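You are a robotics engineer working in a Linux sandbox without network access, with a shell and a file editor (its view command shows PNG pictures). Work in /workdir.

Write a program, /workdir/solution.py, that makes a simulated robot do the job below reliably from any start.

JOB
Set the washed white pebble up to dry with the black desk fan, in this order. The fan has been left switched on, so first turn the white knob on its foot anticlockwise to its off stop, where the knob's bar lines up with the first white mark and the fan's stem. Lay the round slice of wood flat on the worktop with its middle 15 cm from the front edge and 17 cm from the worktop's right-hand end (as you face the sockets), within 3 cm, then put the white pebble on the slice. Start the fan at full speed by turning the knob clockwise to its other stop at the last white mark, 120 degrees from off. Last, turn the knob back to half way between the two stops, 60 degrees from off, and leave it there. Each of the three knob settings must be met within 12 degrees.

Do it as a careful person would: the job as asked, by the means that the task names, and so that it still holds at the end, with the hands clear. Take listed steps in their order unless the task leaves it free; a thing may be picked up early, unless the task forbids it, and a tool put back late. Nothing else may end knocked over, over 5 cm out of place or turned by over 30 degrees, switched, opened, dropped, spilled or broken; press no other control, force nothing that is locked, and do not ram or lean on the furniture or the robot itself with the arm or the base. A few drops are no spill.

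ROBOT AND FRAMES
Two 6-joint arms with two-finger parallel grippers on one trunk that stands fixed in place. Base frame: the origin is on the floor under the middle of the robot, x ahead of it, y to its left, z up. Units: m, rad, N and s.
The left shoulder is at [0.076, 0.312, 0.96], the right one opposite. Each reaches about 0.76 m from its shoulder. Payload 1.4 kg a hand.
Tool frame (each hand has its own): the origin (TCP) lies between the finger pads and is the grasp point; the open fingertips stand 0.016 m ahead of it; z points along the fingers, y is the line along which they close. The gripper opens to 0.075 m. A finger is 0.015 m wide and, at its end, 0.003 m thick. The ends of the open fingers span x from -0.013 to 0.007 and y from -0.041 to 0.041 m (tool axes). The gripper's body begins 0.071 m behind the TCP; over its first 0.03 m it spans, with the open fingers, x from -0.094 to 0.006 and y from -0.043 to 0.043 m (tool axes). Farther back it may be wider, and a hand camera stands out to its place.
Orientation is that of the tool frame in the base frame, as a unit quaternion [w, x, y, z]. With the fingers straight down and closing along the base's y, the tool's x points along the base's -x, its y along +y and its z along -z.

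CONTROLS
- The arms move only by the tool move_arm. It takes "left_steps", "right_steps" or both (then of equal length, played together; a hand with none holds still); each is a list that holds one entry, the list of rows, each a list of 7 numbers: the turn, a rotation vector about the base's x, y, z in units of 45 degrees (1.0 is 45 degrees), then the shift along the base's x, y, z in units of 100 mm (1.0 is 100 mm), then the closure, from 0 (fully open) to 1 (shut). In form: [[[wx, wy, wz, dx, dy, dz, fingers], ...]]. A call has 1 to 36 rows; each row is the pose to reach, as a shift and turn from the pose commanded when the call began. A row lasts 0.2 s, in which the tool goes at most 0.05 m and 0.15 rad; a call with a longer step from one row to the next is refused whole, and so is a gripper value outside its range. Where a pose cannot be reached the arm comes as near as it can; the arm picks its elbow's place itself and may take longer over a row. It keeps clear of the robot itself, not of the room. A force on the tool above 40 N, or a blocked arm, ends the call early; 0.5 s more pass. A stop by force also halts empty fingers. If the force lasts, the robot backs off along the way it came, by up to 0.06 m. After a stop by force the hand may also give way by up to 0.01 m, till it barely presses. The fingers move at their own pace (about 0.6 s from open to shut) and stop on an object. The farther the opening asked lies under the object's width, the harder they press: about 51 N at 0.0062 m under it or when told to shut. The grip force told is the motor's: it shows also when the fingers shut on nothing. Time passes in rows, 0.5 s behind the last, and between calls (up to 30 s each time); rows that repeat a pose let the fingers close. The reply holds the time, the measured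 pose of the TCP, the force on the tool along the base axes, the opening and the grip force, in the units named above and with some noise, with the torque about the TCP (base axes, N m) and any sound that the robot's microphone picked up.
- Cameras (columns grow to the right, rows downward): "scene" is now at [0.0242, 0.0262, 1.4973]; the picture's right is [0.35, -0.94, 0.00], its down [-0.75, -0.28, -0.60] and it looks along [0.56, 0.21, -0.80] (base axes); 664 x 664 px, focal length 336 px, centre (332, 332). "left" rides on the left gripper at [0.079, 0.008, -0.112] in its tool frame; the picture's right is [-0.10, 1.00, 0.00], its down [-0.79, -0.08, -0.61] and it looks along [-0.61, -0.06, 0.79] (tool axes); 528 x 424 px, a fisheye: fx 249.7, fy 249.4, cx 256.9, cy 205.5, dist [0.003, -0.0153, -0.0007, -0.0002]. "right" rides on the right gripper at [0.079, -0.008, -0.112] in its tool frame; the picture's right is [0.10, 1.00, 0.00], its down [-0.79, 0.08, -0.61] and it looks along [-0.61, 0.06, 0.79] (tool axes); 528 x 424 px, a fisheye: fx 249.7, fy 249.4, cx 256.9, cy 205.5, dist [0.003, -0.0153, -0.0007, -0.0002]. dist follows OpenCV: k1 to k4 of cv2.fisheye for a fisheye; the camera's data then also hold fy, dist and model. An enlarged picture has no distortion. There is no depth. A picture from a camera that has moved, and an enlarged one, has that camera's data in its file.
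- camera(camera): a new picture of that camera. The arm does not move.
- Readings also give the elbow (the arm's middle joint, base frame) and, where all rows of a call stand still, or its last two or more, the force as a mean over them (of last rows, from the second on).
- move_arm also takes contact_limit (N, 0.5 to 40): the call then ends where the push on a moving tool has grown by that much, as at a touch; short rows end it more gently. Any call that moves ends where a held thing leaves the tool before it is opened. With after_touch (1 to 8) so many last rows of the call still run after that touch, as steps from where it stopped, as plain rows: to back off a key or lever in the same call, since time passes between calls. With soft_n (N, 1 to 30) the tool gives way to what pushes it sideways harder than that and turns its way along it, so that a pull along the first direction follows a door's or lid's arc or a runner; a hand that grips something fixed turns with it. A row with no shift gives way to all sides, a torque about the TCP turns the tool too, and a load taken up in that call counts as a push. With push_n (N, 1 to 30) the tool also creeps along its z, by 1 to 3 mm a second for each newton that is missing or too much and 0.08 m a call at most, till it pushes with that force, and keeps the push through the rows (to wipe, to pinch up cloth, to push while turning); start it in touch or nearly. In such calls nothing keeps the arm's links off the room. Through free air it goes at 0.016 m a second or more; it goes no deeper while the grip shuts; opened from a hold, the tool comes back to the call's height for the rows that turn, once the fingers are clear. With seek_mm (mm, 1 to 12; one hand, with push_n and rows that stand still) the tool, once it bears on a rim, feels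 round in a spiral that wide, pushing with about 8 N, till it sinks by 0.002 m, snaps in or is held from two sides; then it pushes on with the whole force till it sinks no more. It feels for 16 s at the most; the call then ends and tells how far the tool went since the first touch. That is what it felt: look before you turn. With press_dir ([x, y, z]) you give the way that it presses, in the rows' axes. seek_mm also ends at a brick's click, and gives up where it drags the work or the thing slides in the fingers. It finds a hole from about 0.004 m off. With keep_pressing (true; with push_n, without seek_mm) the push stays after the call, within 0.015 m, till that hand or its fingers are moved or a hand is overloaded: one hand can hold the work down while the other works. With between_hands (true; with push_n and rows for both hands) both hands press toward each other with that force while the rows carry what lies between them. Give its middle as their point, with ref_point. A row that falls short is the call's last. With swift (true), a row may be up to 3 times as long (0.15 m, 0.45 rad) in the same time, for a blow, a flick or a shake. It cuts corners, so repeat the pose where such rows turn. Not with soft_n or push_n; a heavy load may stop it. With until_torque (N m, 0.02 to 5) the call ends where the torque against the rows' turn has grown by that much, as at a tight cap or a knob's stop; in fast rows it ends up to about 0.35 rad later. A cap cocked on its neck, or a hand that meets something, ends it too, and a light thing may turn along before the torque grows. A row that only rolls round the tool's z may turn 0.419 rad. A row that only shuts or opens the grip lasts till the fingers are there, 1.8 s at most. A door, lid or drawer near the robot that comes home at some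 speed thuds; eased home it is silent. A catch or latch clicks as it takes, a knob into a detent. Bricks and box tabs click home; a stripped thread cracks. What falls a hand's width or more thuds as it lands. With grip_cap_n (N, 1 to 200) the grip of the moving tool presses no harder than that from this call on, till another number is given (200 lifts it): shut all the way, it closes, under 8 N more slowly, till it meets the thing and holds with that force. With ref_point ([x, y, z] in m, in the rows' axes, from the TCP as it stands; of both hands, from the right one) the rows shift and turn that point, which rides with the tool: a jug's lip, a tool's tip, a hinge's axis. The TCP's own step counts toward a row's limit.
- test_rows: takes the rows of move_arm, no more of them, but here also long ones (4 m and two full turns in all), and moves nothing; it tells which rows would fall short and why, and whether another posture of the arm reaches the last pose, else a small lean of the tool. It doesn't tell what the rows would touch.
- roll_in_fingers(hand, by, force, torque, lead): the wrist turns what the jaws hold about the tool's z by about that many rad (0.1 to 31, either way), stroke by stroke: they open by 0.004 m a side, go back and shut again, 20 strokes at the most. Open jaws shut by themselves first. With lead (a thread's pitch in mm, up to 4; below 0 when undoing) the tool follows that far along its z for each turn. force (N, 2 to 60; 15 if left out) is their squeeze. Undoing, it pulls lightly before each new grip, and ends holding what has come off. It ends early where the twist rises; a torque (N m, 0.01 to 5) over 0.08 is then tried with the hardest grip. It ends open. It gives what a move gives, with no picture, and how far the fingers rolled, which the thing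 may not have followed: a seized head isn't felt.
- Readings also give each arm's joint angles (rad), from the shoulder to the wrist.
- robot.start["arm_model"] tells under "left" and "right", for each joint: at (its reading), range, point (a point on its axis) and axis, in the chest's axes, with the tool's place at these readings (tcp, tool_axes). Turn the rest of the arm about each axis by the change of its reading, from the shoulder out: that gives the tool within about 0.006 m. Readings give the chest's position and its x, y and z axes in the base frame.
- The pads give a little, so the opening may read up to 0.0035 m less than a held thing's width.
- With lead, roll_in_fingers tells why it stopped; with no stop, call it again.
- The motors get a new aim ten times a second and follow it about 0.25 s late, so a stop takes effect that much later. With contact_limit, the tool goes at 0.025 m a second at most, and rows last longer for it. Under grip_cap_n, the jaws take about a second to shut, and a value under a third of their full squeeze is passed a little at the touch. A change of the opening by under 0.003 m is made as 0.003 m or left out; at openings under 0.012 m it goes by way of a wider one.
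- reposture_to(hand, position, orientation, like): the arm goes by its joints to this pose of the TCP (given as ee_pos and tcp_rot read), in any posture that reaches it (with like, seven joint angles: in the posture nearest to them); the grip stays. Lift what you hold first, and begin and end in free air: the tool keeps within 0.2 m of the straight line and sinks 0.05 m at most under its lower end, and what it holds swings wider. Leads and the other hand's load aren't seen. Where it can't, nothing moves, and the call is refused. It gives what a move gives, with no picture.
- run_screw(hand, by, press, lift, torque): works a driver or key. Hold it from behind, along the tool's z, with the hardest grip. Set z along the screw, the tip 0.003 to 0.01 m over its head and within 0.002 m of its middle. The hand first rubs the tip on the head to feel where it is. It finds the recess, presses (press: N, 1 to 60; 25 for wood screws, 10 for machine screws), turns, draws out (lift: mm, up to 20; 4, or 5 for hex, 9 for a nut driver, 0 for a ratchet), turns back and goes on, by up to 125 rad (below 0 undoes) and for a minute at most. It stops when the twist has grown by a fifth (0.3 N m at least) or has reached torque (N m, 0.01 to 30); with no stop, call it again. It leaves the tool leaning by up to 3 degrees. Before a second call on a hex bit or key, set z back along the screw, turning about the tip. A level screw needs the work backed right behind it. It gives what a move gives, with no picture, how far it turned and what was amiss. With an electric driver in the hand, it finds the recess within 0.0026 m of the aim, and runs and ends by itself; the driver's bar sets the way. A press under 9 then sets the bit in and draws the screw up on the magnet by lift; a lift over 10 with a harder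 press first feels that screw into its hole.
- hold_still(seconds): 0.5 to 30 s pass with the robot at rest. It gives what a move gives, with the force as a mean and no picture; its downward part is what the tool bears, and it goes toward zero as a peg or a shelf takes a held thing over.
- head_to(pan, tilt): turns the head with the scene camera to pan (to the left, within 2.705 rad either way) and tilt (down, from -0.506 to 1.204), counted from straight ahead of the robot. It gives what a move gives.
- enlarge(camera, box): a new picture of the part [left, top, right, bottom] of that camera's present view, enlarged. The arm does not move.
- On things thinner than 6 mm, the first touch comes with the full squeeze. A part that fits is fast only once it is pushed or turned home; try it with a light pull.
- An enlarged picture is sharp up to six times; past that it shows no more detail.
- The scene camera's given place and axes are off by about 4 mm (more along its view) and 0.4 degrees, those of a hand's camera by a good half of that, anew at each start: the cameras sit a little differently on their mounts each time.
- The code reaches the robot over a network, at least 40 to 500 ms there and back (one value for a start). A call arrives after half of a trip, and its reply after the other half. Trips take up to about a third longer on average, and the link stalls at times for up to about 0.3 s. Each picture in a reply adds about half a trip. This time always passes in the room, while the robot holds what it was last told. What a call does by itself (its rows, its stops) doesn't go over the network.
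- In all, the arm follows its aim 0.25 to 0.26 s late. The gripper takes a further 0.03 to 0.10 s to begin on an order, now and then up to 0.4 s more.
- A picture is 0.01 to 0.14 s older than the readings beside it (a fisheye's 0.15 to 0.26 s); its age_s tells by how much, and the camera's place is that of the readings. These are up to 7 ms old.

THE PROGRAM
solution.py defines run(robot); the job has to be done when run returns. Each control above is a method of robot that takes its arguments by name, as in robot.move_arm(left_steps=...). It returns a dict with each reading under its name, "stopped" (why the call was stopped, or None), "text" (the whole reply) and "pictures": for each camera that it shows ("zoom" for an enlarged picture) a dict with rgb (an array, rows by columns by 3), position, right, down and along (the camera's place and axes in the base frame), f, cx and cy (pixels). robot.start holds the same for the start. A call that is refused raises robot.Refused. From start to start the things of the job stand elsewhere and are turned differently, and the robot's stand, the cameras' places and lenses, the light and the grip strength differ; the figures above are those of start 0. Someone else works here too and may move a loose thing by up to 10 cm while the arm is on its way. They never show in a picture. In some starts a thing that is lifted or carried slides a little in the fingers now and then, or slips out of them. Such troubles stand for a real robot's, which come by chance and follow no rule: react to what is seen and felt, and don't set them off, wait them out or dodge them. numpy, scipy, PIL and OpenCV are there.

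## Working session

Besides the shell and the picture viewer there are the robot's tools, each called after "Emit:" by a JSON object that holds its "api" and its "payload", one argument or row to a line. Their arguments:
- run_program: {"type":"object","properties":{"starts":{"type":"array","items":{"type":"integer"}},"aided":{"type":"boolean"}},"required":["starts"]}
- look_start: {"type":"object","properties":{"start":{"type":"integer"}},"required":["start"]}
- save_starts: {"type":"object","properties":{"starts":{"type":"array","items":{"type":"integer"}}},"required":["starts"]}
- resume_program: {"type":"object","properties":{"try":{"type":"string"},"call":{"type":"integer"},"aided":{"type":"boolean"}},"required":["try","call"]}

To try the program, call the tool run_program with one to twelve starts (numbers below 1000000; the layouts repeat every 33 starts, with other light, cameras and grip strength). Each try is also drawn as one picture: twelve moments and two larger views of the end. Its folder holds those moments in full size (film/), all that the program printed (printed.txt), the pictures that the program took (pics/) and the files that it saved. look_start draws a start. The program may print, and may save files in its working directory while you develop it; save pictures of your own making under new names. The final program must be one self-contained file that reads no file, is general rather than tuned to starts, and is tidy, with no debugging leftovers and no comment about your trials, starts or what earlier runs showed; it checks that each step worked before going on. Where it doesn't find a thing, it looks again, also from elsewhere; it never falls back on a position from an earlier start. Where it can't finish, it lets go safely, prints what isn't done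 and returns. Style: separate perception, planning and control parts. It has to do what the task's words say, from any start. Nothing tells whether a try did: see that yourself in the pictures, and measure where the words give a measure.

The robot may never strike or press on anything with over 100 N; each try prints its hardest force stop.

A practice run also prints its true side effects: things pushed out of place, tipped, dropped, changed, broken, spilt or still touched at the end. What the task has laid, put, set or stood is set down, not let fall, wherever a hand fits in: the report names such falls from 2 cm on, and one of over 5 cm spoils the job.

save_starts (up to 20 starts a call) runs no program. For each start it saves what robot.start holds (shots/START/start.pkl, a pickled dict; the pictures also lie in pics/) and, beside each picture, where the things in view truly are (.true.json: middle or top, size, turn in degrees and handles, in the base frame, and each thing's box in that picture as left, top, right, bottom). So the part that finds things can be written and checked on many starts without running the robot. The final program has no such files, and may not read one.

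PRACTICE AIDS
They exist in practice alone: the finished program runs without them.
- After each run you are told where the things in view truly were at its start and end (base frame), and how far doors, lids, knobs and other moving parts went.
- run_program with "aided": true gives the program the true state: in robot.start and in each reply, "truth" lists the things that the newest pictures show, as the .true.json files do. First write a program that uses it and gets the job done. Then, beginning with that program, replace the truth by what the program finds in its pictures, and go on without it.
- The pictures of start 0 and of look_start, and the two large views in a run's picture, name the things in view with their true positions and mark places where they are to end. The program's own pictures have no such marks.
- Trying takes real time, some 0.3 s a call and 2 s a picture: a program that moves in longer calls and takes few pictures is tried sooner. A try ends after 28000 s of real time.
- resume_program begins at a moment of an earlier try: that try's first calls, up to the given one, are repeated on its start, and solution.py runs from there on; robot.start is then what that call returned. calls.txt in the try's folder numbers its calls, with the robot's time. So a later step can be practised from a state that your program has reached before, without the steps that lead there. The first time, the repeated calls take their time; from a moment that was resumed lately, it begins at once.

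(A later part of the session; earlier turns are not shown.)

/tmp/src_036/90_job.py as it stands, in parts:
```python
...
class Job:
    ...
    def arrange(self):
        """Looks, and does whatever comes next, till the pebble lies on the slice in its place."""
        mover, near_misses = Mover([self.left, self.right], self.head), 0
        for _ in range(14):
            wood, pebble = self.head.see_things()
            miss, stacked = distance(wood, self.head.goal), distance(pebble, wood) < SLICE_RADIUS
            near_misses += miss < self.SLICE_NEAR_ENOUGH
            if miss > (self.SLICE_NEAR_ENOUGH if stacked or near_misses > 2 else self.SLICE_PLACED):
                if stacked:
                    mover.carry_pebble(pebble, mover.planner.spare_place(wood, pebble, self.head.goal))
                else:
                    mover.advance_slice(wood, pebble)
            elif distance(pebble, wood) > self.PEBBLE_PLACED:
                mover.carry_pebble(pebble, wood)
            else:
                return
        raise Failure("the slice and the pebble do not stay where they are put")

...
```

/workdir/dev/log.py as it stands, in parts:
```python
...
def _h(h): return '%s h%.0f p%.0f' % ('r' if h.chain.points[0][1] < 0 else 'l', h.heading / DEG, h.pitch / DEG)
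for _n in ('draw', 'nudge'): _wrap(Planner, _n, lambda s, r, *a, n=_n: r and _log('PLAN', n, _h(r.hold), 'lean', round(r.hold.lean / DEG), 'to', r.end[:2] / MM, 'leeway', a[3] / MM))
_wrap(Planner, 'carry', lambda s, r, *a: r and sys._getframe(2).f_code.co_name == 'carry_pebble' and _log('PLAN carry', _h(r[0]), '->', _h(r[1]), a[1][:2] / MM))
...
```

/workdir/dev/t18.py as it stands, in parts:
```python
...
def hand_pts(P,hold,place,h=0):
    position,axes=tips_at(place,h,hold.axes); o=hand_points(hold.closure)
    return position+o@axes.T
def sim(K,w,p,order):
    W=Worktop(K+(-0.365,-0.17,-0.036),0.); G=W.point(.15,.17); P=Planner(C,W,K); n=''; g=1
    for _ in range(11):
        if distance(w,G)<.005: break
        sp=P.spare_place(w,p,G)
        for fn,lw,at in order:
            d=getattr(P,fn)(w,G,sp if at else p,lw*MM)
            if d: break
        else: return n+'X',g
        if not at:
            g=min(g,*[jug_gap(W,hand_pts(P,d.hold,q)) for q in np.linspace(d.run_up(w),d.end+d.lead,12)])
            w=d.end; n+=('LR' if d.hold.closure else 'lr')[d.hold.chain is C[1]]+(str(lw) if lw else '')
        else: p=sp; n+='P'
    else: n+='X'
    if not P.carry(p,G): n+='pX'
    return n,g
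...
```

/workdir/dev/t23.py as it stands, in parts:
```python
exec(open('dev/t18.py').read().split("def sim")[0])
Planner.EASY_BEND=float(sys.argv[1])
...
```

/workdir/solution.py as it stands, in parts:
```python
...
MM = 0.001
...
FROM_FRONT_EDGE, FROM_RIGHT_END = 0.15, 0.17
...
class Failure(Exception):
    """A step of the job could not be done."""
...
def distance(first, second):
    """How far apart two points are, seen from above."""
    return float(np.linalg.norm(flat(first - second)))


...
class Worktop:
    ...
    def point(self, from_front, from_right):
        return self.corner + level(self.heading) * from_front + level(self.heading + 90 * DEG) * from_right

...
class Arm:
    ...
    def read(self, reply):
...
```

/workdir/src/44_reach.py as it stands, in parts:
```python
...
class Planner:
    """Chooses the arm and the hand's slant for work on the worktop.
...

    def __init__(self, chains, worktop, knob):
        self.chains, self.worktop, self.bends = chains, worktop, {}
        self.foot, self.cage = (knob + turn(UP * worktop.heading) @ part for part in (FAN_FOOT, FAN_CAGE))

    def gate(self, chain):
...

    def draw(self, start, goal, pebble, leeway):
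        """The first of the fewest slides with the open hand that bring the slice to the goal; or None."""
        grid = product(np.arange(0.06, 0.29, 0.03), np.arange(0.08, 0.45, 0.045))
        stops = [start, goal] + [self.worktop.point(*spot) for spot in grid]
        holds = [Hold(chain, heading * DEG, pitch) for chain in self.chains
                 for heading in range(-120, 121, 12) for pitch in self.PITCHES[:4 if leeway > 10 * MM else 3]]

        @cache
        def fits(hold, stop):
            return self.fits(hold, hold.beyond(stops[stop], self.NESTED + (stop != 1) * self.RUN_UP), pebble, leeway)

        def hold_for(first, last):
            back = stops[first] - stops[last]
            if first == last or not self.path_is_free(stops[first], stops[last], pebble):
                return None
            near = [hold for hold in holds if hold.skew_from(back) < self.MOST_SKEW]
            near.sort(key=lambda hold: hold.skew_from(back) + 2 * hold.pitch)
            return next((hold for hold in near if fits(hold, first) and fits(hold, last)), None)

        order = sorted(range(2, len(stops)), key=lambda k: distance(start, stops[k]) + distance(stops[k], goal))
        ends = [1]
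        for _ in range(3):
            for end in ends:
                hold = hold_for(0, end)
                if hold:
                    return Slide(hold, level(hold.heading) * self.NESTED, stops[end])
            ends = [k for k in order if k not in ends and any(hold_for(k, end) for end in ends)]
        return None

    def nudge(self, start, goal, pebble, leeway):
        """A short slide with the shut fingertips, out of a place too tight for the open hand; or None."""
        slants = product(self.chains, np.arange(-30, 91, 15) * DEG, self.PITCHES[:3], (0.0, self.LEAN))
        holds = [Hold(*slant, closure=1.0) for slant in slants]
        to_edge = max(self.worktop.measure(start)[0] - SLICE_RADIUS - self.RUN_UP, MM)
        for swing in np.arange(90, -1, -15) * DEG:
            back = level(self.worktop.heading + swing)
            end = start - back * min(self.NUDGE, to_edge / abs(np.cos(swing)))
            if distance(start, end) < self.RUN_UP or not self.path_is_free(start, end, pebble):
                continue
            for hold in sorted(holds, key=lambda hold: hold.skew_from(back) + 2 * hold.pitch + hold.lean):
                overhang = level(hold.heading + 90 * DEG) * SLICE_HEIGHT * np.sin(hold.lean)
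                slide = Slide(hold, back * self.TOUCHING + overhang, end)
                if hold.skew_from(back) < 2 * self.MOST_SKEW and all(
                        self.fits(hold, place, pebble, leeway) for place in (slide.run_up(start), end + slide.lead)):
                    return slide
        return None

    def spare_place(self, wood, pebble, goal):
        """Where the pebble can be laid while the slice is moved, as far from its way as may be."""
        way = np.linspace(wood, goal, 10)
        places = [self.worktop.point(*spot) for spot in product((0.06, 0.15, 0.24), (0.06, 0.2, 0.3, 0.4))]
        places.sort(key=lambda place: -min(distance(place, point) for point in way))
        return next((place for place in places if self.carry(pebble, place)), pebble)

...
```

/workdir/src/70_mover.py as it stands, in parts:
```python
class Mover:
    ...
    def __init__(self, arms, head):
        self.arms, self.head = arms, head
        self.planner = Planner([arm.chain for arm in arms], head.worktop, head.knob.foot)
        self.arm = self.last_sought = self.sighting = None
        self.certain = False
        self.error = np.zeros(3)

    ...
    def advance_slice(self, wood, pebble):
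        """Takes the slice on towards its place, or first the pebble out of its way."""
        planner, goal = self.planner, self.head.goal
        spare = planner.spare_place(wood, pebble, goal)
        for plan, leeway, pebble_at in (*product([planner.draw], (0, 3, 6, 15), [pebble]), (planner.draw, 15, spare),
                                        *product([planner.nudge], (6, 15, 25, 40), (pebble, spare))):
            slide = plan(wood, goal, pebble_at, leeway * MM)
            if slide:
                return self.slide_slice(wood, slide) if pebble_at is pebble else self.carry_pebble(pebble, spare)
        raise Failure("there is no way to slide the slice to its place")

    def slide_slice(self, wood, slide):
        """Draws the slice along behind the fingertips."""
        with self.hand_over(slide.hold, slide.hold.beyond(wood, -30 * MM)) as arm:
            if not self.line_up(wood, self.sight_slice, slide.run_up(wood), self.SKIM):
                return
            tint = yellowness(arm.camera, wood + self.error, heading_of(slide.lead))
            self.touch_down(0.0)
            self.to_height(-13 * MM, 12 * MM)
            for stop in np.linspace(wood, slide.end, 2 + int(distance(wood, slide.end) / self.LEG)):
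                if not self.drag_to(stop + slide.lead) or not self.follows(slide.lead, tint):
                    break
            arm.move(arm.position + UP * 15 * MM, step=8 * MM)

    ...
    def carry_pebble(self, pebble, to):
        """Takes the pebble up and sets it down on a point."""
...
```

```bash
cd /workdir && cp -r src /tmp/src_037 && python - <<'E'
from dev.sub import sub
f='src/44_reach.py'
sub(f,'''    def __init__(self, chains, worktop, knob):
        self.chains, self.worktop, self.bends = chains, worktop, {}
''','''    def __init__(self, chains, worktop, knob):
        self.chains, self.worktop, self.bends = chains, worktop, {}
        self.goal = worktop.point(FROM_FRONT_EDGE, FROM_RIGHT_END)
''')
sub(f,'''    def draw(self, start, goal, pebble, leeway):
''','''    def next_slide(self, wood, pebble):
        """The slide towards the goal that needs the least leeway, and where the pebble has to lie for it."""
        spare = self.spare_place(wood, pebble)
        for plan, leeway, pebble_at in (*product([self.draw], (0, 3, 6, 15), [pebble]), (self.draw, 15, spare),
                                        *product([self.nudge], (6, 15, 25, 40), (pebble, spare))):
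            slide = plan(wood, pebble_at, leeway * MM)
            if slide:
                return slide, pebble_at
        raise Failure("there is no way to slide the slice to its place")

    def draw(self, start, pebble, leeway):
''')
sub(f,"stops = [start, goal] +","stops = [start, self.goal] +")
sub(f,"distance(stops[k], goal))","distance(stops[k], self.goal))")
sub(f,"def nudge(self, start, goal, pebble, leeway):","def nudge(self, start, pebble, leeway):")
sub(f,"def spare_place(self, wood, pebble, goal):","def spare_place(self, wood, pebble):")
sub(f,"np.linspace(wood, goal, 10)","np.linspace(wood, self.goal, 10)")
f='src/70_mover.py'
s=open(f).read()
a=s.index("        planner, goal = self.planner, self.head.goal"); b=s.index("    def slide_slice")
s=s[:a]+'''        slide, pebble_at = self.planner.next_slide(wood, pebble)
        if pebble_at is pebble:
            self.slide_slice(wood, slide)
        else:
            self.carry_pebble(pebble, pebble_at)

'''+s[b:]
open(f,'w').write(s)
sub('src/90_job.py',"spare_place(wood, pebble, self.head.goal)","spare_place(wood, pebble)")
sub('dev/log.py',"'leeway', a[3] / MM","'leeway', a[2] / MM")
sub('dev/t18.py',"P.spare_place(w,p,G)","P.spare_place(w,p)")
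sub('dev/t18.py',"(w,G,sp if at else p,lw*MM)","(w,sp if at else p,lw*MM)")
E
cat src/*.py > solution.py; grep -n "goal" solution.py; awk 'length>120{print FNR}' solution.py; python - <<'E'
import re
s=open('/workdir/solution.py').read()
for m in re.finditer(r'\n+(?=class |def |@|# ---)',s):
    if len(m.group())!=3: print(repr(s[m.start()-30:m.end()+30]))
E
```

```text
673:        self.goal = worktop.point(FROM_FRONT_EDGE, FROM_RIGHT_END)
713:        """The slide towards the goal that needs the least leeway, and where the pebble has to lie for it."""
723:        """The first of the fewest slides with the open hand that bring the slice to the goal; or None."""
725:        stops = [start, self.goal] + [self.worktop.point(*spot) for spot in grid]
741:        order = sorted(range(2, len(stops)), key=lambda k: distance(start, stops[k]) + distance(stops[k], self.goal))
771:        way = np.linspace(wood, self.goal, 10)
941:        self.goal = self.worktop.point(FROM_FRONT_EDGE, FROM_RIGHT_END)
988:        view, middle, reach = self.overview(), self.goal + (0.05, 0.115, 0), np.array([0.25, 0.335, 0])
1027:        goal = setting - self.head.ahead
1030:            if abs(goal - angle) < self.CLOSE_ENOUGH:
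1035:            self.stroke(angle, goal + past_stop - angle)
1332:            miss, stacked = distance(wood, self.head.goal), distance(pebble, wood) < SLICE_RADIUS
1351:        return (distance(wood, self.head.goal) < self.SLICE_NEAR_ENOUGH + 3 * MM
'--------------------- geometry\n\ndef turn(vector):\n    """Rotat'
'------------------- perception\n\nclass TopView:\n    """A pictur'
'   return best[1]\n\n\n@dataclass\nclass Worktop:\n    """The fron'
' - 90 * DEG) / 2)\n\n\n@dataclass\nclass Sighting:\n    """A thing'
')\n    return None\n\n\n@dataclass\nclass Knob:\n    """The knob\'s '
'--------------------- planning\n\nclass Chain:\n    """An arm\'s j'
' TIP_CORNERS[0], axes\n\n\n@cache\ndef hand_points(closure):\n    '
'1)])\n\n\n@dataclass(frozen=True)\nclass Hold:\n    """An arm with'
'ing), direction))\n\n\n@dataclass\nclass Slide:\n    """A straight'
'---------------------- control\n\ndef enlarge(robot, camera, vie'
'-------------------------- job\n\nclass Job:\n    """The steps in'
```

```bash
cd /workdir && python - <<'E'
from dev.sub import sub
f='src/44_reach.py'
sub(f,'''    def __init__(self, chains, worktop, knob):
        self.chains, self.worktop, self.bends = chains, worktop, {}
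        self.goal = worktop.point(FROM_FRONT_EDGE, FROM_RIGHT_END)
''','''    def __init__(self, chains, worktop, knob, goal):
        self.chains, self.worktop, self.goal, self.bends = chains, worktop, goal, {}
''')
sub('src/70_mover.py',"head.worktop, head.knob.foot)","head.worktop, head.knob.foot, head.goal)")
sub('dev/t18.py',"Planner(C,W,K)","Planner(C,W,K,G)")
E
cat src/*.py > solution.py; awk 'length>120{print FNR}' solution.py; python dev/t18.py starts; md5sum solution.py
```

```text
0 lr 92 2s | 1 lr 47 2s | 2 lr 52 2s | 3 r 34 0s | 4 r 92 0s | 5 llr 41 3s | 6 lr 117 2s | 7 r 147 0s | 8 r 95 0s | 9 rr 90 2s | 10 lr 50 2s | 11 r 128 0s | 12 r 175 0s | 13 rr 126 2s | 14 lr 85 2s | 15 lr 43 2s | 16 r 61 0s | 17 l15lr 24 7s | 18 r3 194 5s | 19 r3r 49 4s | 20 r 176 0s | 21 r 126 0s | 22 r 130 0s | 23 lr 41 2s | 24 r 112 0s | 25 r 110 0s | 26 r 127 0s | 27 r 184 0s | 28 lr 34 2s | 29 r 118 0s | 30 llr 38 4s | 31 r 140 0s | 32 r 89 0s | 370bf662beb573bcb84c519553ace602  solution.py
```

Emit:
{"api": "run_program", "payload": {
  "starts": [100,103,106,109,112,115,116,118,121,124,127,130]
}}

```text
start 100: the program ran to its end; ended at 320 s after 221 calls; force stops 0; side effects: none; picture: runs/038_start100/film.png
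truly, at the start (base frame, m): desk fan speed dial middle [0.713, -0.13, 0.957], turned to 85.0 degrees (shut 0.0, open 120.0); wood plaque middle [0.493, 0.114, 0.916], turned -169.0 degrees; spot before the fan top [0.498, -0.13, 0.91], turned 0.0 degrees; white quartz pebble middle [0.606, 0.086, 0.926], turned -21.0 degrees; measuring jug middle [0.528, 0.31, 0.982], turned -90.0 degrees; kettle switch middle [0.671, 0.273, 0.948], turned to 0.0 degrees (shut 0.0, open 14.0); left cupboard door middle [0.397, 0.311, 0.51], turned to 0.0 degrees (shut 0.0, open 94.0); right cupboard door middle [0.397, -0.082, 0.51], turned to 0.0 degrees (shut 0.0, open 94.0)
truly, at the end (base frame, m): desk fan speed dial middle [0.713, -0.13, 0.957], turned to 59.9 degrees (shut 0.0, open 120.0); wood plaque middle [0.494, -0.136, 0.916], turned -169.0 degrees; spot before the fan top [0.498, -0.13, 0.91], turned 0.0 degrees; white quartz pebble middle [0.498, -0.135, 0.938], turned -44.0 degrees; measuring jug middle [0.528, 0.31, 0.982], turned -90.0 degrees; desk fan vanes middle [0.741, -0.13, 1.175], turned to 313899.8 degrees (shut 0.0, open 180.0); desk fan middle [0.783, -0.13, 1.109], turned -90.0 degrees
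truly, parts that move: desk fan speed dial turns from 0 (shut) to 120 (open) degrees: 85 at the start, -0 to 120 on the way, 59.9 at the end; kettle switch turns from 0 (shut) to 14 (open) degrees: 0 at the start, 0 to 0 on the way, 0 at the end; left cupboard door turns from 0 (shut) to 94 (open) degrees: 0 at the start, 0 to 0 on the way, 0 at the end; right cupboard door turns from 0 (shut) to 94 (open) degrees: 0 at the start, 0 to 0 on the way, 0 at the end; desk fan vanes turns from 0 (shut) to 180 (open) degrees: 55.8 at the start, 55.8 to 313900 on the way, 313900 at the end; fan socket switch turns from -7 (shut) to 7 (open) degrees: 7 at the start, 7 to 7 on the way, 7 at the end; kettle socket switch turns from -7 (shut) to 7 (open) degrees: 7 at the start, 7 to 7 on the way, 7 at the end; kettle lid turns from 0 (shut) to 82 (open) degrees: -0 at the start, -0 to -0 on the way, -0 at the end
Done: the pebble lies on the slice before the fan, which runs at half speed.

start 103: the program ran to its end; ended at 378 s after 232 calls; force stops 0; side effects: none; picture: runs/038_start103/film.png
truly, at the start (base frame, m): desk fan speed dial middle [0.713, -0.13, 0.957], turned to 85.0 degrees (shut 0.0, open 120.0); wood plaque middle [0.407, 0.062, 0.916], turned -167.0 degrees; spot before the fan top [0.498, -0.13, 0.91], turned 0.0 degrees; white quartz pebble middle [0.592, 0.044, 0.926], turned -138.0 degrees; measuring jug middle [0.528, 0.31, 0.982], turned -90.0 degrees; kettle switch middle [0.671, 0.273, 0.948], turned to 0.0 degrees (shut 0.0, open 14.0); left cupboard door middle [0.397, 0.311, 0.51], turned to 0.0 degrees (shut 0.0, open 94.0); right cupboard door middle [0.397, -0.082, 0.51], turned to 0.0 degrees (shut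 0.0, open 94.0)
truly, at the end (base frame, m): desk fan speed dial middle [0.713, -0.13, 0.957], turned to 60.1 degrees (shut 0.0, open 120.0); wood plaque middle [0.493, -0.134, 0.916], turned -166.0 degrees; spot before the fan top [0.498, -0.13, 0.91], turned 0.0 degrees; white quartz pebble middle [0.491, -0.142, 0.938], turned -159.0 degrees; measuring jug middle [0.528, 0.31, 0.982], turned -90.0 degrees; desk fan vanes middle [0.741, -0.13, 1.175], turned to 377159.8 degrees (shut 0.0, open 180.0); desk fan middle [0.783, -0.13, 1.109], turned -90.0 degrees
truly, parts that move: desk fan speed dial turns from 0 (shut) to 120 (open) degrees: 85 at the start, -0 to 120 on the way, 60.1 at the end; kettle switch turns from 0 (shut) to 14 (open) degrees: 0 at the start, 0 to 0 on the way, 0 at the end; left cupboard door turns from 0 (shut) to 94 (open) degrees: 0 at the start, 0 to 0 on the way, 0 at the end; right cupboard door turns from 0 (shut) to 94 (open) degrees: 0 at the start, 0 to 0 on the way, 0 at the end; desk fan vanes turns from 0 (shut) to 180 (open) degrees: 55.8 at the start, 55.8 to 377160 on the way, 377160 at the end; fan socket switch turns from -7 (shut) to 7 (open) degrees: 7 at the start, 7 to 7 on the way, 7 at the end; kettle socket switch turns from -7 (shut) to 7 (open) degrees: 7 at the start, 7 to 7 on the way, 7 at the end; kettle lid turns from 0 (shut) to 82 (open) degrees: -0 at the start, -0 to -0 on the way, -0 at the end
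Done: the pebble lies on the slice before the fan, which runs at half speed.

start 106: the program ran to its end; ended at 328 s after 267 calls; force stops 0; side effects: none; picture: runs/038_start106/film.png
truly, at the start (base frame, m): desk fan speed dial middle [0.713, -0.13, 0.957], turned to 85.0 degrees (shut 0.0, open 120.0); wood plaque middle [0.465, -0.015, 0.916], turned -164.0 degrees; spot before the fan top [0.498, -0.13, 0.91], turned 0.0 degrees; white quartz pebble middle [0.6, 0.059, 0.926], turned -161.0 degrees; measuring jug middle [0.528, 0.31, 0.982], turned -90.0 degrees; kettle switch middle [0.671, 0.273, 0.948], turned to 0.0 degrees (shut 0.0, open 14.0); left cupboard door middle [0.397, 0.311, 0.51], turned to 0.0 degrees (shut 0.0, open 94.0); right cupboard door middle [0.397, -0.082, 0.51], turned to 0.0 degrees (shut 0.0, open 94.0)
truly, at the end (base frame, m): desk fan speed dial middle [0.713, -0.13, 0.957], turned to 59.8 degrees (shut 0.0, open 120.0); wood plaque middle [0.495, -0.138, 0.916], turned -166.0 degrees; spot before the fan top [0.498, -0.13, 0.91], turned 0.0 degrees; white quartz pebble middle [0.496, -0.144, 0.938], turned 179.0 degrees; measuring jug middle [0.528, 0.31, 0.982], turned -90.0 degrees; desk fan vanes middle [0.741, -0.13, 1.175], turned to 427882.3 degrees (shut 0.0, open 180.0); desk fan middle [0.783, -0.13, 1.109], turned -90.0 degrees
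truly, parts that move: desk fan speed dial turns from 0 (shut) to 120 (open) degrees: 85 at the start, -0 to 120 on the way, 59.8 at the end; kettle switch turns from 0 (shut) to 14 (open) degrees: 0 at the start, 0 to 0 on the way, 0 at the end; left cupboard door turns from 0 (shut) to 94 (open) degrees: 0 at the start, 0 to 0 on the way, 0 at the end; right cupboard door turns from 0 (shut) to 94 (open) degrees: 0 at the start, 0 to 0 on the way, 0 at the end; desk fan vanes turns from 0 (shut) to 180 (open) degrees: 55.8 at the start, 55.8 to 427882 on the way, 427882 at the end; fan socket switch turns from -7 (shut) to 7 (open) degrees: 7 at the start, 7 to 7 on the way, 7 at the end; kettle socket switch turns from -7 (shut) to 7 (open) degrees: 7 at the start, 7 to 7 on the way, 7 at the end; kettle lid turns from 0 (shut) to 82 (open) degrees: -0 at the start, -0 to -0 on the way, -0 at the end
Done: the pebble lies on the slice before the fan, which runs at half speed.

start 109: the program ran to its end; ended at 583 s after 366 calls; force stops 0; side effects: none; picture: runs/038_start109/film.png
truly, at the start (base frame, m): desk fan speed dial middle [0.663, -0.03, 0.957], turned to 85.0 degrees (shut 0.0, open 120.0); wood plaque middle [0.368, 0.223, 0.916], turned -118.0 degrees; spot before the fan top [0.448, -0.03, 0.91], turned 0.0 degrees; white quartz pebble middle [0.566, 0.197, 0.926], turned -81.0 degrees; measuring jug middle [0.478, 0.41, 0.982], turned -90.0 degrees; kettle switch middle [0.621, 0.373, 0.948], turned to 0.0 degrees (shut 0.0, open 14.0)
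truly, at the end (base frame, m): desk fan speed dial middle [0.663, -0.03, 0.957], turned to 60.0 degrees (shut 0.0, open 120.0); wood plaque middle [0.445, -0.029, 0.916], turned -81.0 degrees; spot before the fan top [0.448, -0.03, 0.91], turned 0.0 degrees; white quartz pebble middle [0.451, -0.017, 0.938], turned -110.0 degrees; measuring jug middle [0.478, 0.41, 0.982], turned -90.0 degrees; kettle switch middle [0.621, 0.373, 0.948], turned to 0.0 degrees (shut 0.0, open 14.0); desk fan vanes middle [0.691, -0.03, 1.175], turned to 472649.2 degrees (shut 0.0, open 180.0); desk fan middle [0.733, -0.03, 1.109], turned -90.0 degrees
truly, parts that move: desk fan speed dial turns from 0 (shut) to 120 (open) degrees: 85 at the start, -0 to 120 on the way, 60 at the end; kettle switch turns from 0 (shut) to 14 (open) degrees: 0 at the start, 0 to 0 on the way, 0 at the end; desk fan vanes turns from 0 (shut) to 180 (open) degrees: 55.8 at the start, 55.8 to 472649 on the way, 472649 at the end; fan socket switch turns from -7 (shut) to 7 (open) degrees: 7 at the start, 7 to 7 on the way, 7 at the end; kettle socket switch turns from -7 (shut) to 7 (open) degrees: 7 at the start, 7 to 7 on the way, 7 at the end; kettle lid turns from 0 (shut) to 82 (open) degrees: -0 at the start, -0 to -0 on the way, -0 at the end; left cupboard door turns from 0 (shut) to 94 (open) degrees: 0 at the start, 0 to 0 on the way, 0 at the end; right cupboard door turns from 0 (shut) to 94 (open) degrees: 0 at the start, 0 to 0 on the way, 0 at the end
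Done: the pebble lies on the slice before the fan, which runs at half speed.

start 112: the program ran to its end; ended at 333 s after 220 calls; force stops 0; side effects: none; picture: runs/038_start112/film.png
truly, at the start (base frame, m): desk fan speed dial middle [0.663, -0.03, 0.957], turned to 85.0 degrees (shut 0.0, open 120.0); wood plaque middle [0.392, 0.143, 0.916], turned -42.0 degrees; spot before the fan top [0.448, -0.03, 0.91], turned 0.0 degrees; white quartz pebble middle [0.536, 0.214, 0.926], turned 164.0 degrees; measuring jug middle [0.478, 0.41, 0.982], turned -90.0 degrees; kettle switch middle [0.621, 0.373, 0.948], turned to 0.0 degrees (shut 0.0, open 14.0); desk fan middle [0.733, -0.03, 1.109], turned -90.0 degrees
truly, at the end (base frame, m): desk fan speed dial middle [0.663, -0.03, 0.957], turned to 59.8 degrees (shut 0.0, open 120.0); wood plaque middle [0.443, -0.031, 0.916], turned -36.0 degrees; spot before the fan top [0.448, -0.03, 0.91], turned 0.0 degrees; white quartz pebble middle [0.447, -0.031, 0.938], turned 125.0 degrees; measuring jug middle [0.478, 0.41, 0.982], turned -90.0 degrees; kettle switch middle [0.621, 0.373, 0.948], turned to 0.0 degrees (shut 0.0, open 14.0); desk fan vanes middle [0.691, -0.03, 1.175], turned to 365239.1 degrees (shut 0.0, open 180.0); desk fan middle [0.733, -0.03, 1.109], turned -90.0 degrees
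truly, parts that move: desk fan speed dial turns from 0 (shut) to 120 (open) degrees: 85 at the start, -0 to 120 on the way, 59.8 at the end; kettle switch turns from 0 (shut) to 14 (open) degrees: 0 at the start, 0 to 0 on the way, 0 at the end; desk fan vanes turns from 0 (shut) to 180 (open) degrees: 55.8 at the start, 55.8 to 365239 on the way, 365239 at the end; fan socket switch turns from -7 (shut) to 7 (open) degrees: 7 at the start, 7 to 7 on the way, 7 at the end; kettle socket switch turns from -7 (shut) to 7 (open) degrees: 7 at the start, 7 to 7 on the way, 7 at the end; kettle lid turns from 0 (shut) to 82 (open) degrees: -0 at the start, -0 to -0 on the way, -0 at the end; right cupboard door turns from 0 (shut) to 94 (open) degrees: 0 at the start, 0 to 0 on the way, 0 at the end
Done: the pebble lies on the slice before the fan, which runs at half speed.

start 115: the program ran to its end; ended at 315 s after 231 calls; force stops 0; side effects: none; picture: runs/038_start115/film.png
truly, at the start (base frame, m): desk fan speed dial middle [0.663, -0.08, 0.957], turned to 85.0 degrees (shut 0.0, open 120.0); wood plaque middle [0.385, 0.144, 0.916], turned -177.0 degrees; spot before the fan top [0.448, -0.08, 0.91], turned 0.0 degrees; white quartz pebble middle [0.541, 0.088, 0.926], turned 54.0 degrees; measuring jug middle [0.478, 0.36, 0.982], turned -90.0 degrees; kettle switch middle [0.621, 0.323, 0.948], turned to 0.0 degrees (shut 0.0, open 14.0)
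truly, at the end (base frame, m): desk fan speed dial middle [0.663, -0.08, 0.957], turned to 60.0 degrees (shut 0.0, open 120.0); wood plaque middle [0.45, -0.09, 0.916], turned -170.0 degrees; spot before the fan top [0.448, -0.08, 0.91], turned 0.0 degrees; white quartz pebble middle [0.454, -0.084, 0.938], turned 33.0 degrees; measuring jug middle [0.478, 0.36, 0.982], turned -90.0 degrees; desk fan vanes middle [0.691, -0.08, 1.175], turned to 341571.1 degrees (shut 0.0, open 180.0); kettle switch middle [0.621, 0.323, 0.948], turned to 0.0 degrees (shut 0.0, open 14.0); desk fan middle [0.733, -0.08, 1.109], turned -90.0 degrees
truly, parts that move: desk fan speed dial turns from 0 (shut) to 120 (open) degrees: 85 at the start, -0 to 120 on the way, 60 at the end; kettle switch turns from 0 (shut) to 14 (open) degrees: 0 at the start, 0 to 0 on the way, 0 at the end; desk fan vanes turns from 0 (shut) to 180 (open) degrees: 55.8 at the start, 55.8 to 341571 on the way, 341571 at the end; fan socket switch turns from -7 (shut) to 7 (open) degrees: 7 at the start, 7 to 7 on the way, 7 at the end; kettle socket switch turns from -7 (shut) to 7 (open) degrees: 7 at the start, 7 to 7 on the way, 7 at the end; kettle lid turns from 0 (shut) to 82 (open) degrees: -0 at the start, -0 to -0 on the way, -0 at the end; right cupboard door turns from 0 (shut) to 94 (open) degrees: 0 at the start, 0 to 0 on the way, 0 at the end
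Done: the pebble lies on the slice before the fan, which runs at half speed.

start 116: the program ran to its end; ended at 537 s after 307 calls; force stops 0; side effects: none; picture: runs/038_start116/film.png
truly, at the start (base frame, m): desk fan speed dial middle [0.663, -0.03, 0.957], turned to 85.0 degrees (shut 0.0, open 120.0); wood plaque middle [0.495, 0.243, 0.916], turned -178.0 degrees; spot before the fan top [0.448, -0.03, 0.91], turned 0.0 degrees; white quartz pebble middle [0.55, 0.12, 0.926], turned 1.0 degrees; measuring jug middle [0.478, 0.41, 0.982], turned -90.0 degrees; kettle switch middle [0.621, 0.373, 0.948], turned to 0.0 degrees (shut 0.0, open 14.0); desk fan middle [0.733, -0.03, 1.109], turned -90.0 degrees
truly, at the end (base frame, m): desk fan speed dial middle [0.663, -0.03, 0.957], turned to 59.9 degrees (shut 0.0, open 120.0); wood plaque middle [0.444, -0.041, 0.916], turned -169.0 degrees; spot before the fan top [0.448, -0.03, 0.91], turned 0.0 degrees; white quartz pebble middle [0.448, -0.041, 0.938], turned -20.0 degrees; measuring jug middle [0.478, 0.41, 0.982], turned -90.0 degrees; kettle switch middle [0.621, 0.373, 0.948], turned to 0.0 degrees (shut 0.0, open 14.0); desk fan vanes middle [0.691, -0.03, 1.175], turned to 405025.9 degrees (shut 0.0, open 180.0); desk fan middle [0.733, -0.03, 1.109], turned -90.0 degrees
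truly, parts that move: desk fan speed dial turns from 0 (shut) to 120 (open) degrees: 85 at the start, -0 to 120 on the way, 59.9 at the end; kettle switch turns from 0 (shut) to 14 (open) degrees: 0 at the start, 0 to 0 on the way, 0 at the end; desk fan vanes turns from 0 (shut) to 180 (open) degrees: 55.8 at the start, 55.8 to 405026 on the way, 405026 at the end; fan socket switch turns from -7 (shut) to 7 (open) degrees: 7 at the start, 7 to 7 on the way, 7 at the end; kettle socket switch turns from -7 (shut) to 7 (open) degrees: 7 at the start, 7 to 7 on the way, 7 at the end; kettle lid turns from 0 (shut) to 82 (open) degrees: -0 at the start, -0 to -0 on the way, -0 at the end; right cupboard door turns from 0 (shut) to 94 (open) degrees: 0 at the start, 0 to 0 on the way, 0 at the end
Done: the pebble lies on the slice before the fan, which runs at half speed.

start 118: the program ran to its end; ended at 356 s after 247 calls; force stops 0; side effects: none; picture: runs/038_start118/film.png
truly, at the start (base frame, m): desk fan speed dial middle [0.663, -0.08, 0.957], turned to 85.0 degrees (shut 0.0, open 120.0); wood plaque middle [0.35, 0.187, 0.916], turned -172.0 degrees; spot before the fan top [0.448, -0.08, 0.91], turned 0.0 degrees; white quartz pebble middle [0.543, 0.086, 0.926], turned 31.0 degrees; measuring jug middle [0.478, 0.36, 0.982], turned -90.0 degrees; kettle switch middle [0.621, 0.323, 0.948], turned to 0.0 degrees (shut 0.0, open 14.0)
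truly, at the end (base frame, m): desk fan speed dial middle [0.663, -0.08, 0.957], turned to 60.2 degrees (shut 0.0, open 120.0); wood plaque middle [0.451, -0.071, 0.916], turned -151.0 degrees; spot before the fan top [0.448, -0.08, 0.91], turned 0.0 degrees; white quartz pebble middle [0.453, -0.068, 0.938], turned 10.0 degrees; measuring jug middle [0.478, 0.36, 0.982], turned -90.0 degrees; desk fan vanes middle [0.691, -0.08, 1.175], turned to 360859.3 degrees (shut 0.0, open 180.0); desk fan middle [0.733, -0.08, 1.109], turned -90.0 degrees; kettle switch middle [0.621, 0.323, 0.948], turned to 0.0 degrees (shut 0.0, open 14.0)
truly, parts that move: desk fan speed dial turns from 0 (shut) to 120 (open) degrees: 85 at the start, -0 to 120 on the way, 60.2 at the end; kettle switch turns from 0 (shut) to 14 (open) degrees: 0 at the start, 0 to 0 on the way, 0 at the end; desk fan vanes turns from 0 (shut) to 180 (open) degrees: 55.8 at the start, 55.8 to 360859 on the way, 360859 at the end; fan socket switch turns from -7 (shut) to 7 (open) degrees: 7 at the start, 7 to 7 on the way, 7 at the end; kettle socket switch turns from -7 (shut) to 7 (open) degrees: 7 at the start, 7 to 7 on the way, 7 at the end; kettle lid turns from 0 (shut) to 82 (open) degrees: -0 at the start, -0 to -0 on the way, -0 at the end; left cupboard door turns from 0 (shut) to 94 (open) degrees: 0 at the start, 0 to 0 on the way, 0 at the end; right cupboard door turns from 0 (shut) to 94 (open) degrees: 0 at the start, 0 to 0 on the way, 0 at the end
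Done: the pebble lies on the slice before the fan, which runs at half speed.

start 121: the program ran to its end; ended at 335 s after 230 calls; force stops 0; side effects: none; picture: runs/038_start121/film.png
truly, at the start (base frame, m): desk fan speed dial middle [0.713, -0.13, 0.957], turned to 85.0 degrees (shut 0.0, open 120.0); wood plaque middle [0.469, 0.023, 0.916], turned 82.0 degrees; spot before the fan top [0.498, -0.13, 0.91], turned 0.0 degrees; white quartz pebble middle [0.589, 0.044, 0.926], turned 145.0 degrees; measuring jug middle [0.528, 0.31, 0.982], turned -90.0 degrees; kettle switch middle [0.671, 0.273, 0.948], turned to 0.0 degrees (shut 0.0, open 14.0); left cupboard door middle [0.397, 0.311, 0.51], turned to 0.0 degrees (shut 0.0, open 94.0); right cupboard door middle [0.397, -0.082, 0.51], turned to 0.0 degrees (shut 0.0, open 94.0)
truly, at the end (base frame, m): desk fan speed dial middle [0.713, -0.13, 0.957], turned to 60.0 degrees (shut 0.0, open 120.0); wood plaque middle [0.493, -0.129, 0.916], turned 87.0 degrees; spot before the fan top [0.498, -0.13, 0.91], turned 0.0 degrees; white quartz pebble middle [0.497, -0.121, 0.938], turned 126.0 degrees; measuring jug middle [0.528, 0.31, 0.982], turned -90.0 degrees; desk fan vanes middle [0.741, -0.13, 1.175], turned to 357626.6 degrees (shut 0.0, open 180.0); desk fan middle [0.783, -0.13, 1.109], turned -90.0 degrees
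truly, parts that move: desk fan speed dial turns from 0 (shut) to 120 (open) degrees: 85 at the start, -0 to 120 on the way, 60 at the end; kettle switch turns from 0 (shut) to 14 (open) degrees: 0 at the start, 0 to 0 on the way, 0 at the end; left cupboard door turns from 0 (shut) to 94 (open) degrees: 0 at the start, 0 to 0 on the way, 0 at the end; right cupboard door turns from 0 (shut) to 94 (open) degrees: 0 at the start, 0 to 0 on the way, 0 at the end; desk fan vanes turns from 0 (shut) to 180 (open) degrees: 55.8 at the start, 55.8 to 357627 on the way, 357627 at the end; fan socket switch turns from -7 (shut) to 7 (open) degrees: 7 at the start, 7 to 7 on the way, 7 at the end; kettle socket switch turns from -7 (shut) to 7 (open) degrees: 7 at the start, 7 to 7 on the way, 7 at the end; kettle lid turns from 0 (shut) to 82 (open) degrees: -0 at the start, -0 to -0 on the way, -0 at the end
Done: the pebble lies on the slice before the fan, which runs at half speed.

start 124: the program ran to its end; ended at 359 s after 225 calls; force stops 0; side effects: none; picture: runs/038_start124/film.png
truly, at the start (base frame, m): desk fan speed dial middle [0.663, -0.08, 0.957], turned to 85.0 degrees (shut 0.0, open 120.0); wood plaque middle [0.378, 0.08, 0.916], turned -105.0 degrees; spot before the fan top [0.448, -0.08, 0.91], turned 0.0 degrees; white quartz pebble middle [0.561, 0.144, 0.926], turned 56.0 degrees; measuring jug middle [0.478, 0.36, 0.982], turned -90.0 degrees; kettle switch middle [0.621, 0.323, 0.948], turned to 0.0 degrees (shut 0.0, open 14.0)
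truly, at the end (base frame, m): desk fan speed dial middle [0.663, -0.08, 0.957], turned to 59.9 degrees (shut 0.0, open 120.0); wood plaque middle [0.437, -0.081, 0.916], turned -104.0 degrees; spot before the fan top [0.448, -0.08, 0.91], turned 0.0 degrees; white quartz pebble middle [0.439, -0.064, 0.938], turned 30.0 degrees; measuring jug middle [0.478, 0.36, 0.982], turned -90.0 degrees; desk fan vanes middle [0.691, -0.08, 1.175], turned to 313222.0 degrees (shut 0.0, open 180.0); kettle switch middle [0.621, 0.323, 0.948], turned to 0.0 degrees (shut 0.0, open 14.0); desk fan middle [0.733, -0.08, 1.109], turned -90.0 degrees
truly, parts that move: desk fan speed dial turns from 0 (shut) to 120 (open) degrees: 85 at the start, -0 to 120 on the way, 59.9 at the end; kettle switch turns from 0 (shut) to 14 (open) degrees: 0 at the start, 0 to 0 on the way, 0 at the end; desk fan vanes turns from 0 (shut) to 180 (open) degrees: 55.8 at the start, 55.8 to 313222 on the way, 313222 at the end; fan socket switch turns from -7 (shut) to 7 (open) degrees: 7 at the start, 7 to 7 on the way, 7 at the end; kettle socket switch turns from -7 (shut) to 7 (open) degrees: 7 at the start, 7 to 7 on the way, 7 at the end; right cupboard door turns from 0 (shut) to 94 (open) degrees: 0 at the start, 0 to 0 on the way, 0 at the end; kettle lid turns from 0 (shut) to 82 (open) degrees: -0 at the start, -0 to -0 on the way, -0 at the end
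Done: the pebble lies on the slice before the fan, which runs at half speed.

start 127: the program ran to its end; ended at 597 s after 320 calls; force stops 0; side effects: none; picture: runs/038_start127/film.png
truly, at the start (base frame, m): desk fan speed dial middle [0.663, -0.08, 0.957], turned to 85.0 degrees (shut 0.0, open 120.0); wood plaque middle [0.43, 0.177, 0.916], turned 99.0 degrees; spot before the fan top [0.448, -0.08, 0.91], turned 0.0 degrees; white quartz pebble middle [0.561, 0.116, 0.926], turned 177.0 degrees; measuring jug middle [0.478, 0.36, 0.982], turned -90.0 degrees; kettle switch middle [0.621, 0.323, 0.948], turned to 0.0 degrees (shut 0.0, open 14.0)
truly, at the end (base frame, m): desk fan speed dial middle [0.663, -0.08, 0.957], turned to 60.0 degrees (shut 0.0, open 120.0); wood plaque middle [0.442, -0.08, 0.916], turned 122.0 degrees; spot before the fan top [0.448, -0.08, 0.91], turned 0.0 degrees; white quartz pebble middle [0.439, -0.074, 0.938], turned 153.0 degrees; measuring jug middle [0.478, 0.36, 0.982], turned -90.0 degrees; desk fan vanes middle [0.691, -0.08, 1.175], turned to 515279.8 degrees (shut 0.0, open 180.0); kettle switch middle [0.621, 0.323, 0.948], turned to 0.0 degrees (shut 0.0, open 14.0); desk fan middle [0.733, -0.08, 1.109], turned -90.0 degrees
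truly, parts that move: desk fan speed dial turns from 0 (shut) to 120 (open) degrees: 85 at the start, -0 to 120 on the way, 60 at the end; kettle switch turns from 0 (shut) to 14 (open) degrees: 0 at the start, 0 to 0 on the way, 0 at the end; desk fan vanes turns from 0 (shut) to 180 (open) degrees: 55.8 at the start, 55.8 to 515280 on the way, 515280 at the end; fan socket switch turns from -7 (shut) to 7 (open) degrees: 7 at the start, 7 to 7 on the way, 7 at the end; kettle socket switch turns from -7 (shut) to 7 (open) degrees: 7 at the start, 7 to 7 on the way, 7 at the end; kettle lid turns from 0 (shut) to 82 (open) degrees: -0 at the start, -0 to -0 on the way, -0 at the end; left cupboard door turns from 0 (shut) to 94 (open) degrees: 0 at the start, 0 to 0 on the way, 0 at the end; right cupboard door turns from 0 (shut) to 94 (open) degrees: 0 at the start, 0 to 0 on the way, 0 at the end
Done: the pebble lies on the slice before the fan, which runs at half speed.

start 130: the program ran to its end; ended at 279 s after 218 calls; force stops 0; side effects: none; picture: runs/038_start130/film.png
truly, at the start (base frame, m): desk fan speed dial middle [0.663, -0.03, 0.957], turned to 85.0 degrees (shut 0.0, open 120.0); wood plaque middle [0.427, 0.114, 0.916], turned 32.0 degrees; spot before the fan top [0.448, -0.03, 0.91], turned 0.0 degrees; white quartz pebble middle [0.571, 0.158, 0.926], turned -114.0 degrees; measuring jug middle [0.478, 0.41, 0.982], turned -90.0 degrees; kettle switch middle [0.621, 0.373, 0.948], turned to 0.0 degrees (shut 0.0, open 14.0); desk fan middle [0.733, -0.03, 1.109], turned -90.0 degrees
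truly, at the end (base frame, m): desk fan speed dial middle [0.663, -0.03, 0.957], turned to 59.9 degrees (shut 0.0, open 120.0); wood plaque middle [0.446, -0.025, 0.916], turned 34.0 degrees; spot before the fan top [0.448, -0.03, 0.91], turned 0.0 degrees; white quartz pebble middle [0.446, -0.027, 0.938], turned -139.0 degrees; measuring jug middle [0.478, 0.41, 0.982], turned -90.0 degrees; kettle switch middle [0.621, 0.373, 0.948], turned to 0.0 degrees (shut 0.0, open 14.0); desk fan vanes middle [0.691, -0.03, 1.175], turned to 288957.5 degrees (shut 0.0, open 180.0); desk fan middle [0.733, -0.03, 1.109], turned -90.0 degrees
truly, parts that move: desk fan speed dial turns from 0 (shut) to 120 (open) degrees: 85 at the start, -0 to 120 on the way, 59.9 at the end; kettle switch turns from 0 (shut) to 14 (open) degrees: 0 at the start, 0 to 0 on the way, 0 at the end; desk fan vanes turns from 0 (shut) to 180 (open) degrees: 55.8 at the start, 55.8 to 288958 on the way, 288958 at the end; fan socket switch turns from -7 (shut) to 7 (open) degrees: 7 at the start, 7 to 7 on the way, 7 at the end; kettle socket switch turns from -7 (shut) to 7 (open) degrees: 7 at the start, 7 to 7 on the way, 7 at the end; kettle lid turns from 0 (shut) to 82 (open) degrees: -0 at the start, -0 to -0 on the way, -0 at the end; right cupboard door turns from 0 (shut) to 94 (open) degrees: 0 at the start, 0 to 0 on the way, 0 at the end
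Done: the pebble lies on the slice before the fan, which runs at half speed.
```

View /workdir/runs/038_start109/film.png

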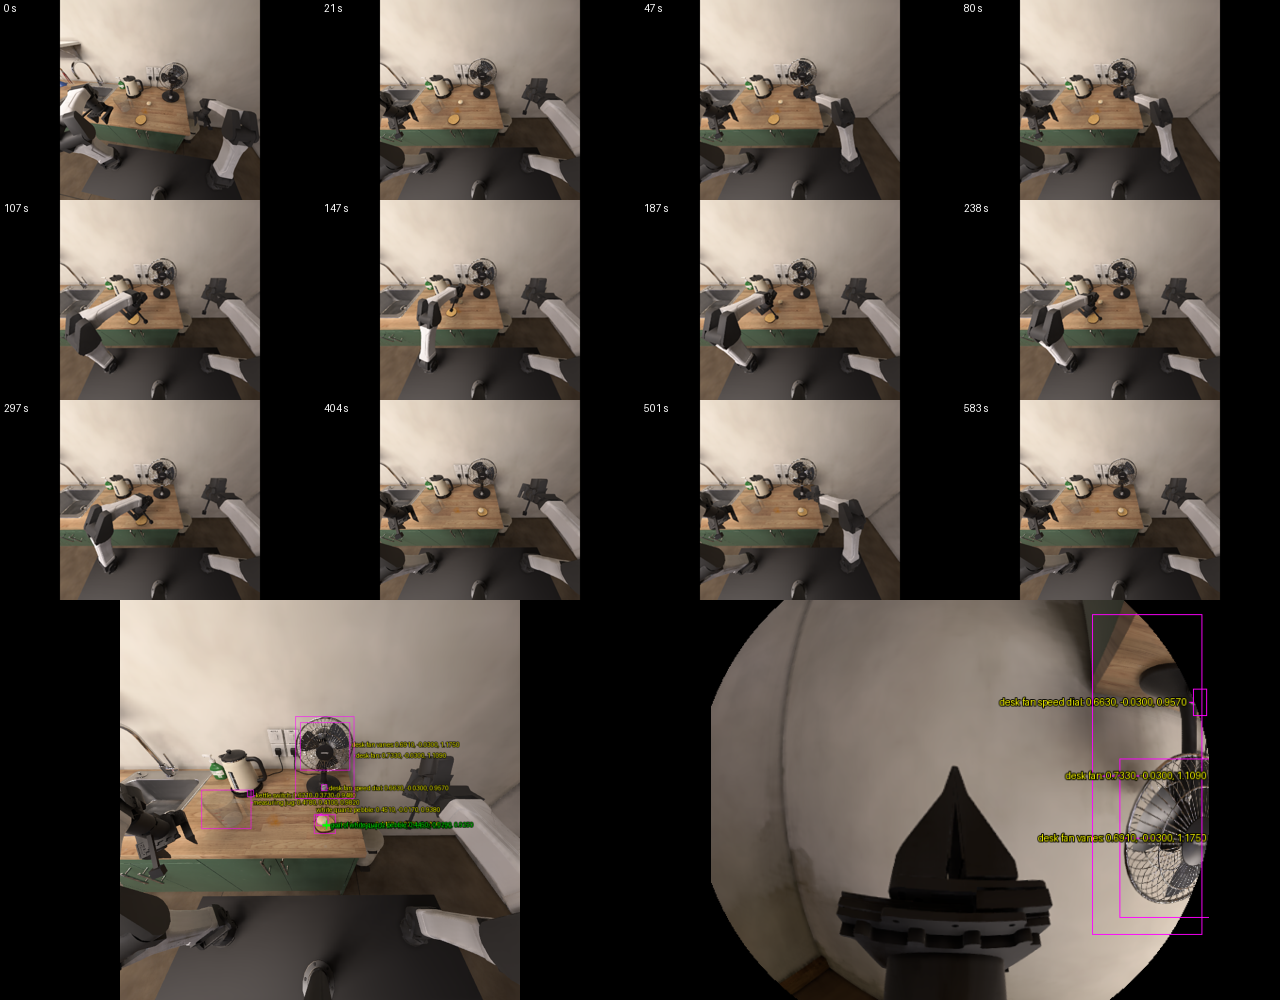

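```bash
cd /workdir && cp solution.py /tmp/solution_038.py && ls runs/038_start109 && head -c 1500 runs/038_start109/calls.txt; ls runs/038_start109/pics | wc -l;  ls runs/038_start109/pics | head -20
```

```text
calls.txt
film
film.png
pics
printed.txt
solution.py
1 2.2 s move_arm
2 3.2 s reposture_to
3 4.9 s move_arm
4 8.1 s move_arm
5 9.0 s reposture_to
6 10.2 s move_arm
7 11.9 s move_arm
8 12.1 s enlarge
9 12.4 s enlarge
10 15.1 s move_arm
11 15.3 s enlarge
12 16.8 s head_to
13 17.0 s camera
14 17.4 s enlarge
15 18.8 s enlarge
16 20.5 s head_to
17 20.7 s camera
18 21.1 s enlarge
19 25.5 s move_arm
20 25.7 s enlarge
21 28.0 s move_arm
22 28.2 s enlarge
23 30.2 s move_arm
24 30.4 s enlarge
25 31.2 s enlarge
26 35.0 s move_arm
27 35.2 s enlarge
28 38.8 s move_arm
29 39.0 s enlarge
30 41.7 s move_arm
31 43.1 s move_arm
32 43.3 s enlarge
33 44.8 s move_arm
34 45.0 s enlarge
35 46.6 s move_arm
36 46.9 s enlarge
37 48.5 s move_arm
38 48.7 s enlarge
39 50.4 s move_arm
40 50.6 s enlarge
41 52.3 s move_arm
42 52.5 s enlarge
43 54.1 s move_arm
44 54.4 s enlarge
45 55.9 s move_arm
46 56.1 s enlarge
47 57.7 s move_arm
48 57.9 s enlarge
49 59.4 s move_arm
50 59.6 s enlarge
51 61.3 s move_arm
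52 61.5 s enlarge
53 63.2 s move_arm
54 63.4 s enlarge
55 65.1 s move_arm
56 66.4 s move_arm
57 67.9 s move_arm
58 69.2 s move_arm
59 70.5 s move_arm
60 71.8 s move_arm
61 73.2 s move_arm
62 74.5 s move_arm
63 75.8 s move_arm
64 77.2 s move_arm
65 77.4 s enlarge
66 79.1 s move_arm
67 80.5 s move_arm
68 81.8 s move_arm
69 83.7 s move_arm
70 85.0 s move_arm
71 85.3 s enlarge
72 87.0 s move_arm
73 88.9 s move_arm
74 92.2 s move_arm
75 93.2 s reposture_to
76 93.4 s enlarge
77 100.6 s move_arm
78 106.8 s move_arm
79 107.0 s camera
80 110.9 s move_arm
81 111.1 s ca254
000_left.json
000_left.png
000_right.json
000_right.png
000_scene.json
000_scene.png
009_zoom.json
009_zoom.png
010_zoom.json
010_zoom.png
013_zoom.json
013_zoom.png
015_scene.json
015_scene.png
016_zoom.json
016_zoom.png
017_zoom.json
017_zoom.png
019_scene.json
019_scene.png
```

```bash
cd /workdir && cat > dev/ov.py <<'E'
import sys,glob,json,cv2,numpy as np
d=sys.argv[1]
ims=[]
for f in sorted(glob.glob(d+'/pics/*_zoom.json')):
    j=json.load(open(f))
    pos=j.get('position'); fo=j.get('f')
    if pos[2]>1.4 and fo<1500:
        im=cv2.imread(f[:-4]+'png'); h,w=im.shape[:2]
        im=cv2.resize(im[int(h*.3):int(h*.8)],(400,200)); cv2.putText(im,f.split('/')[-1][:3],(4,16),0,.6,(0,255,255),2); ims.append(im)
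while len(ims)%3: ims.append(ims[0]*0)
cv2.imwrite(sys.argv[2],np.vstack([np.hstack(ims[i:i+3]) for i in range(0,len(ims),3)]))
E
cat runs/038_start109/pics/016_zoom.json | head -c 600; python dev/ov.py runs/038_start109 view/a.png; python dev/ov.py runs/038_start127 view/b.png; python dev/ov.py runs/038_start116 view/c.png
```

```text
{"position": [0.0356, 0.0001, 1.5071], "right": [0.0003, -1.0, 0.0], "down": [-0.7158, -0.0002, -0.6983], "along": [0.6983, 0.0002, -0.7158], "f": 2738.7, "cx": 276.7, "cy": 553.3, "age_s": 0.024}
```

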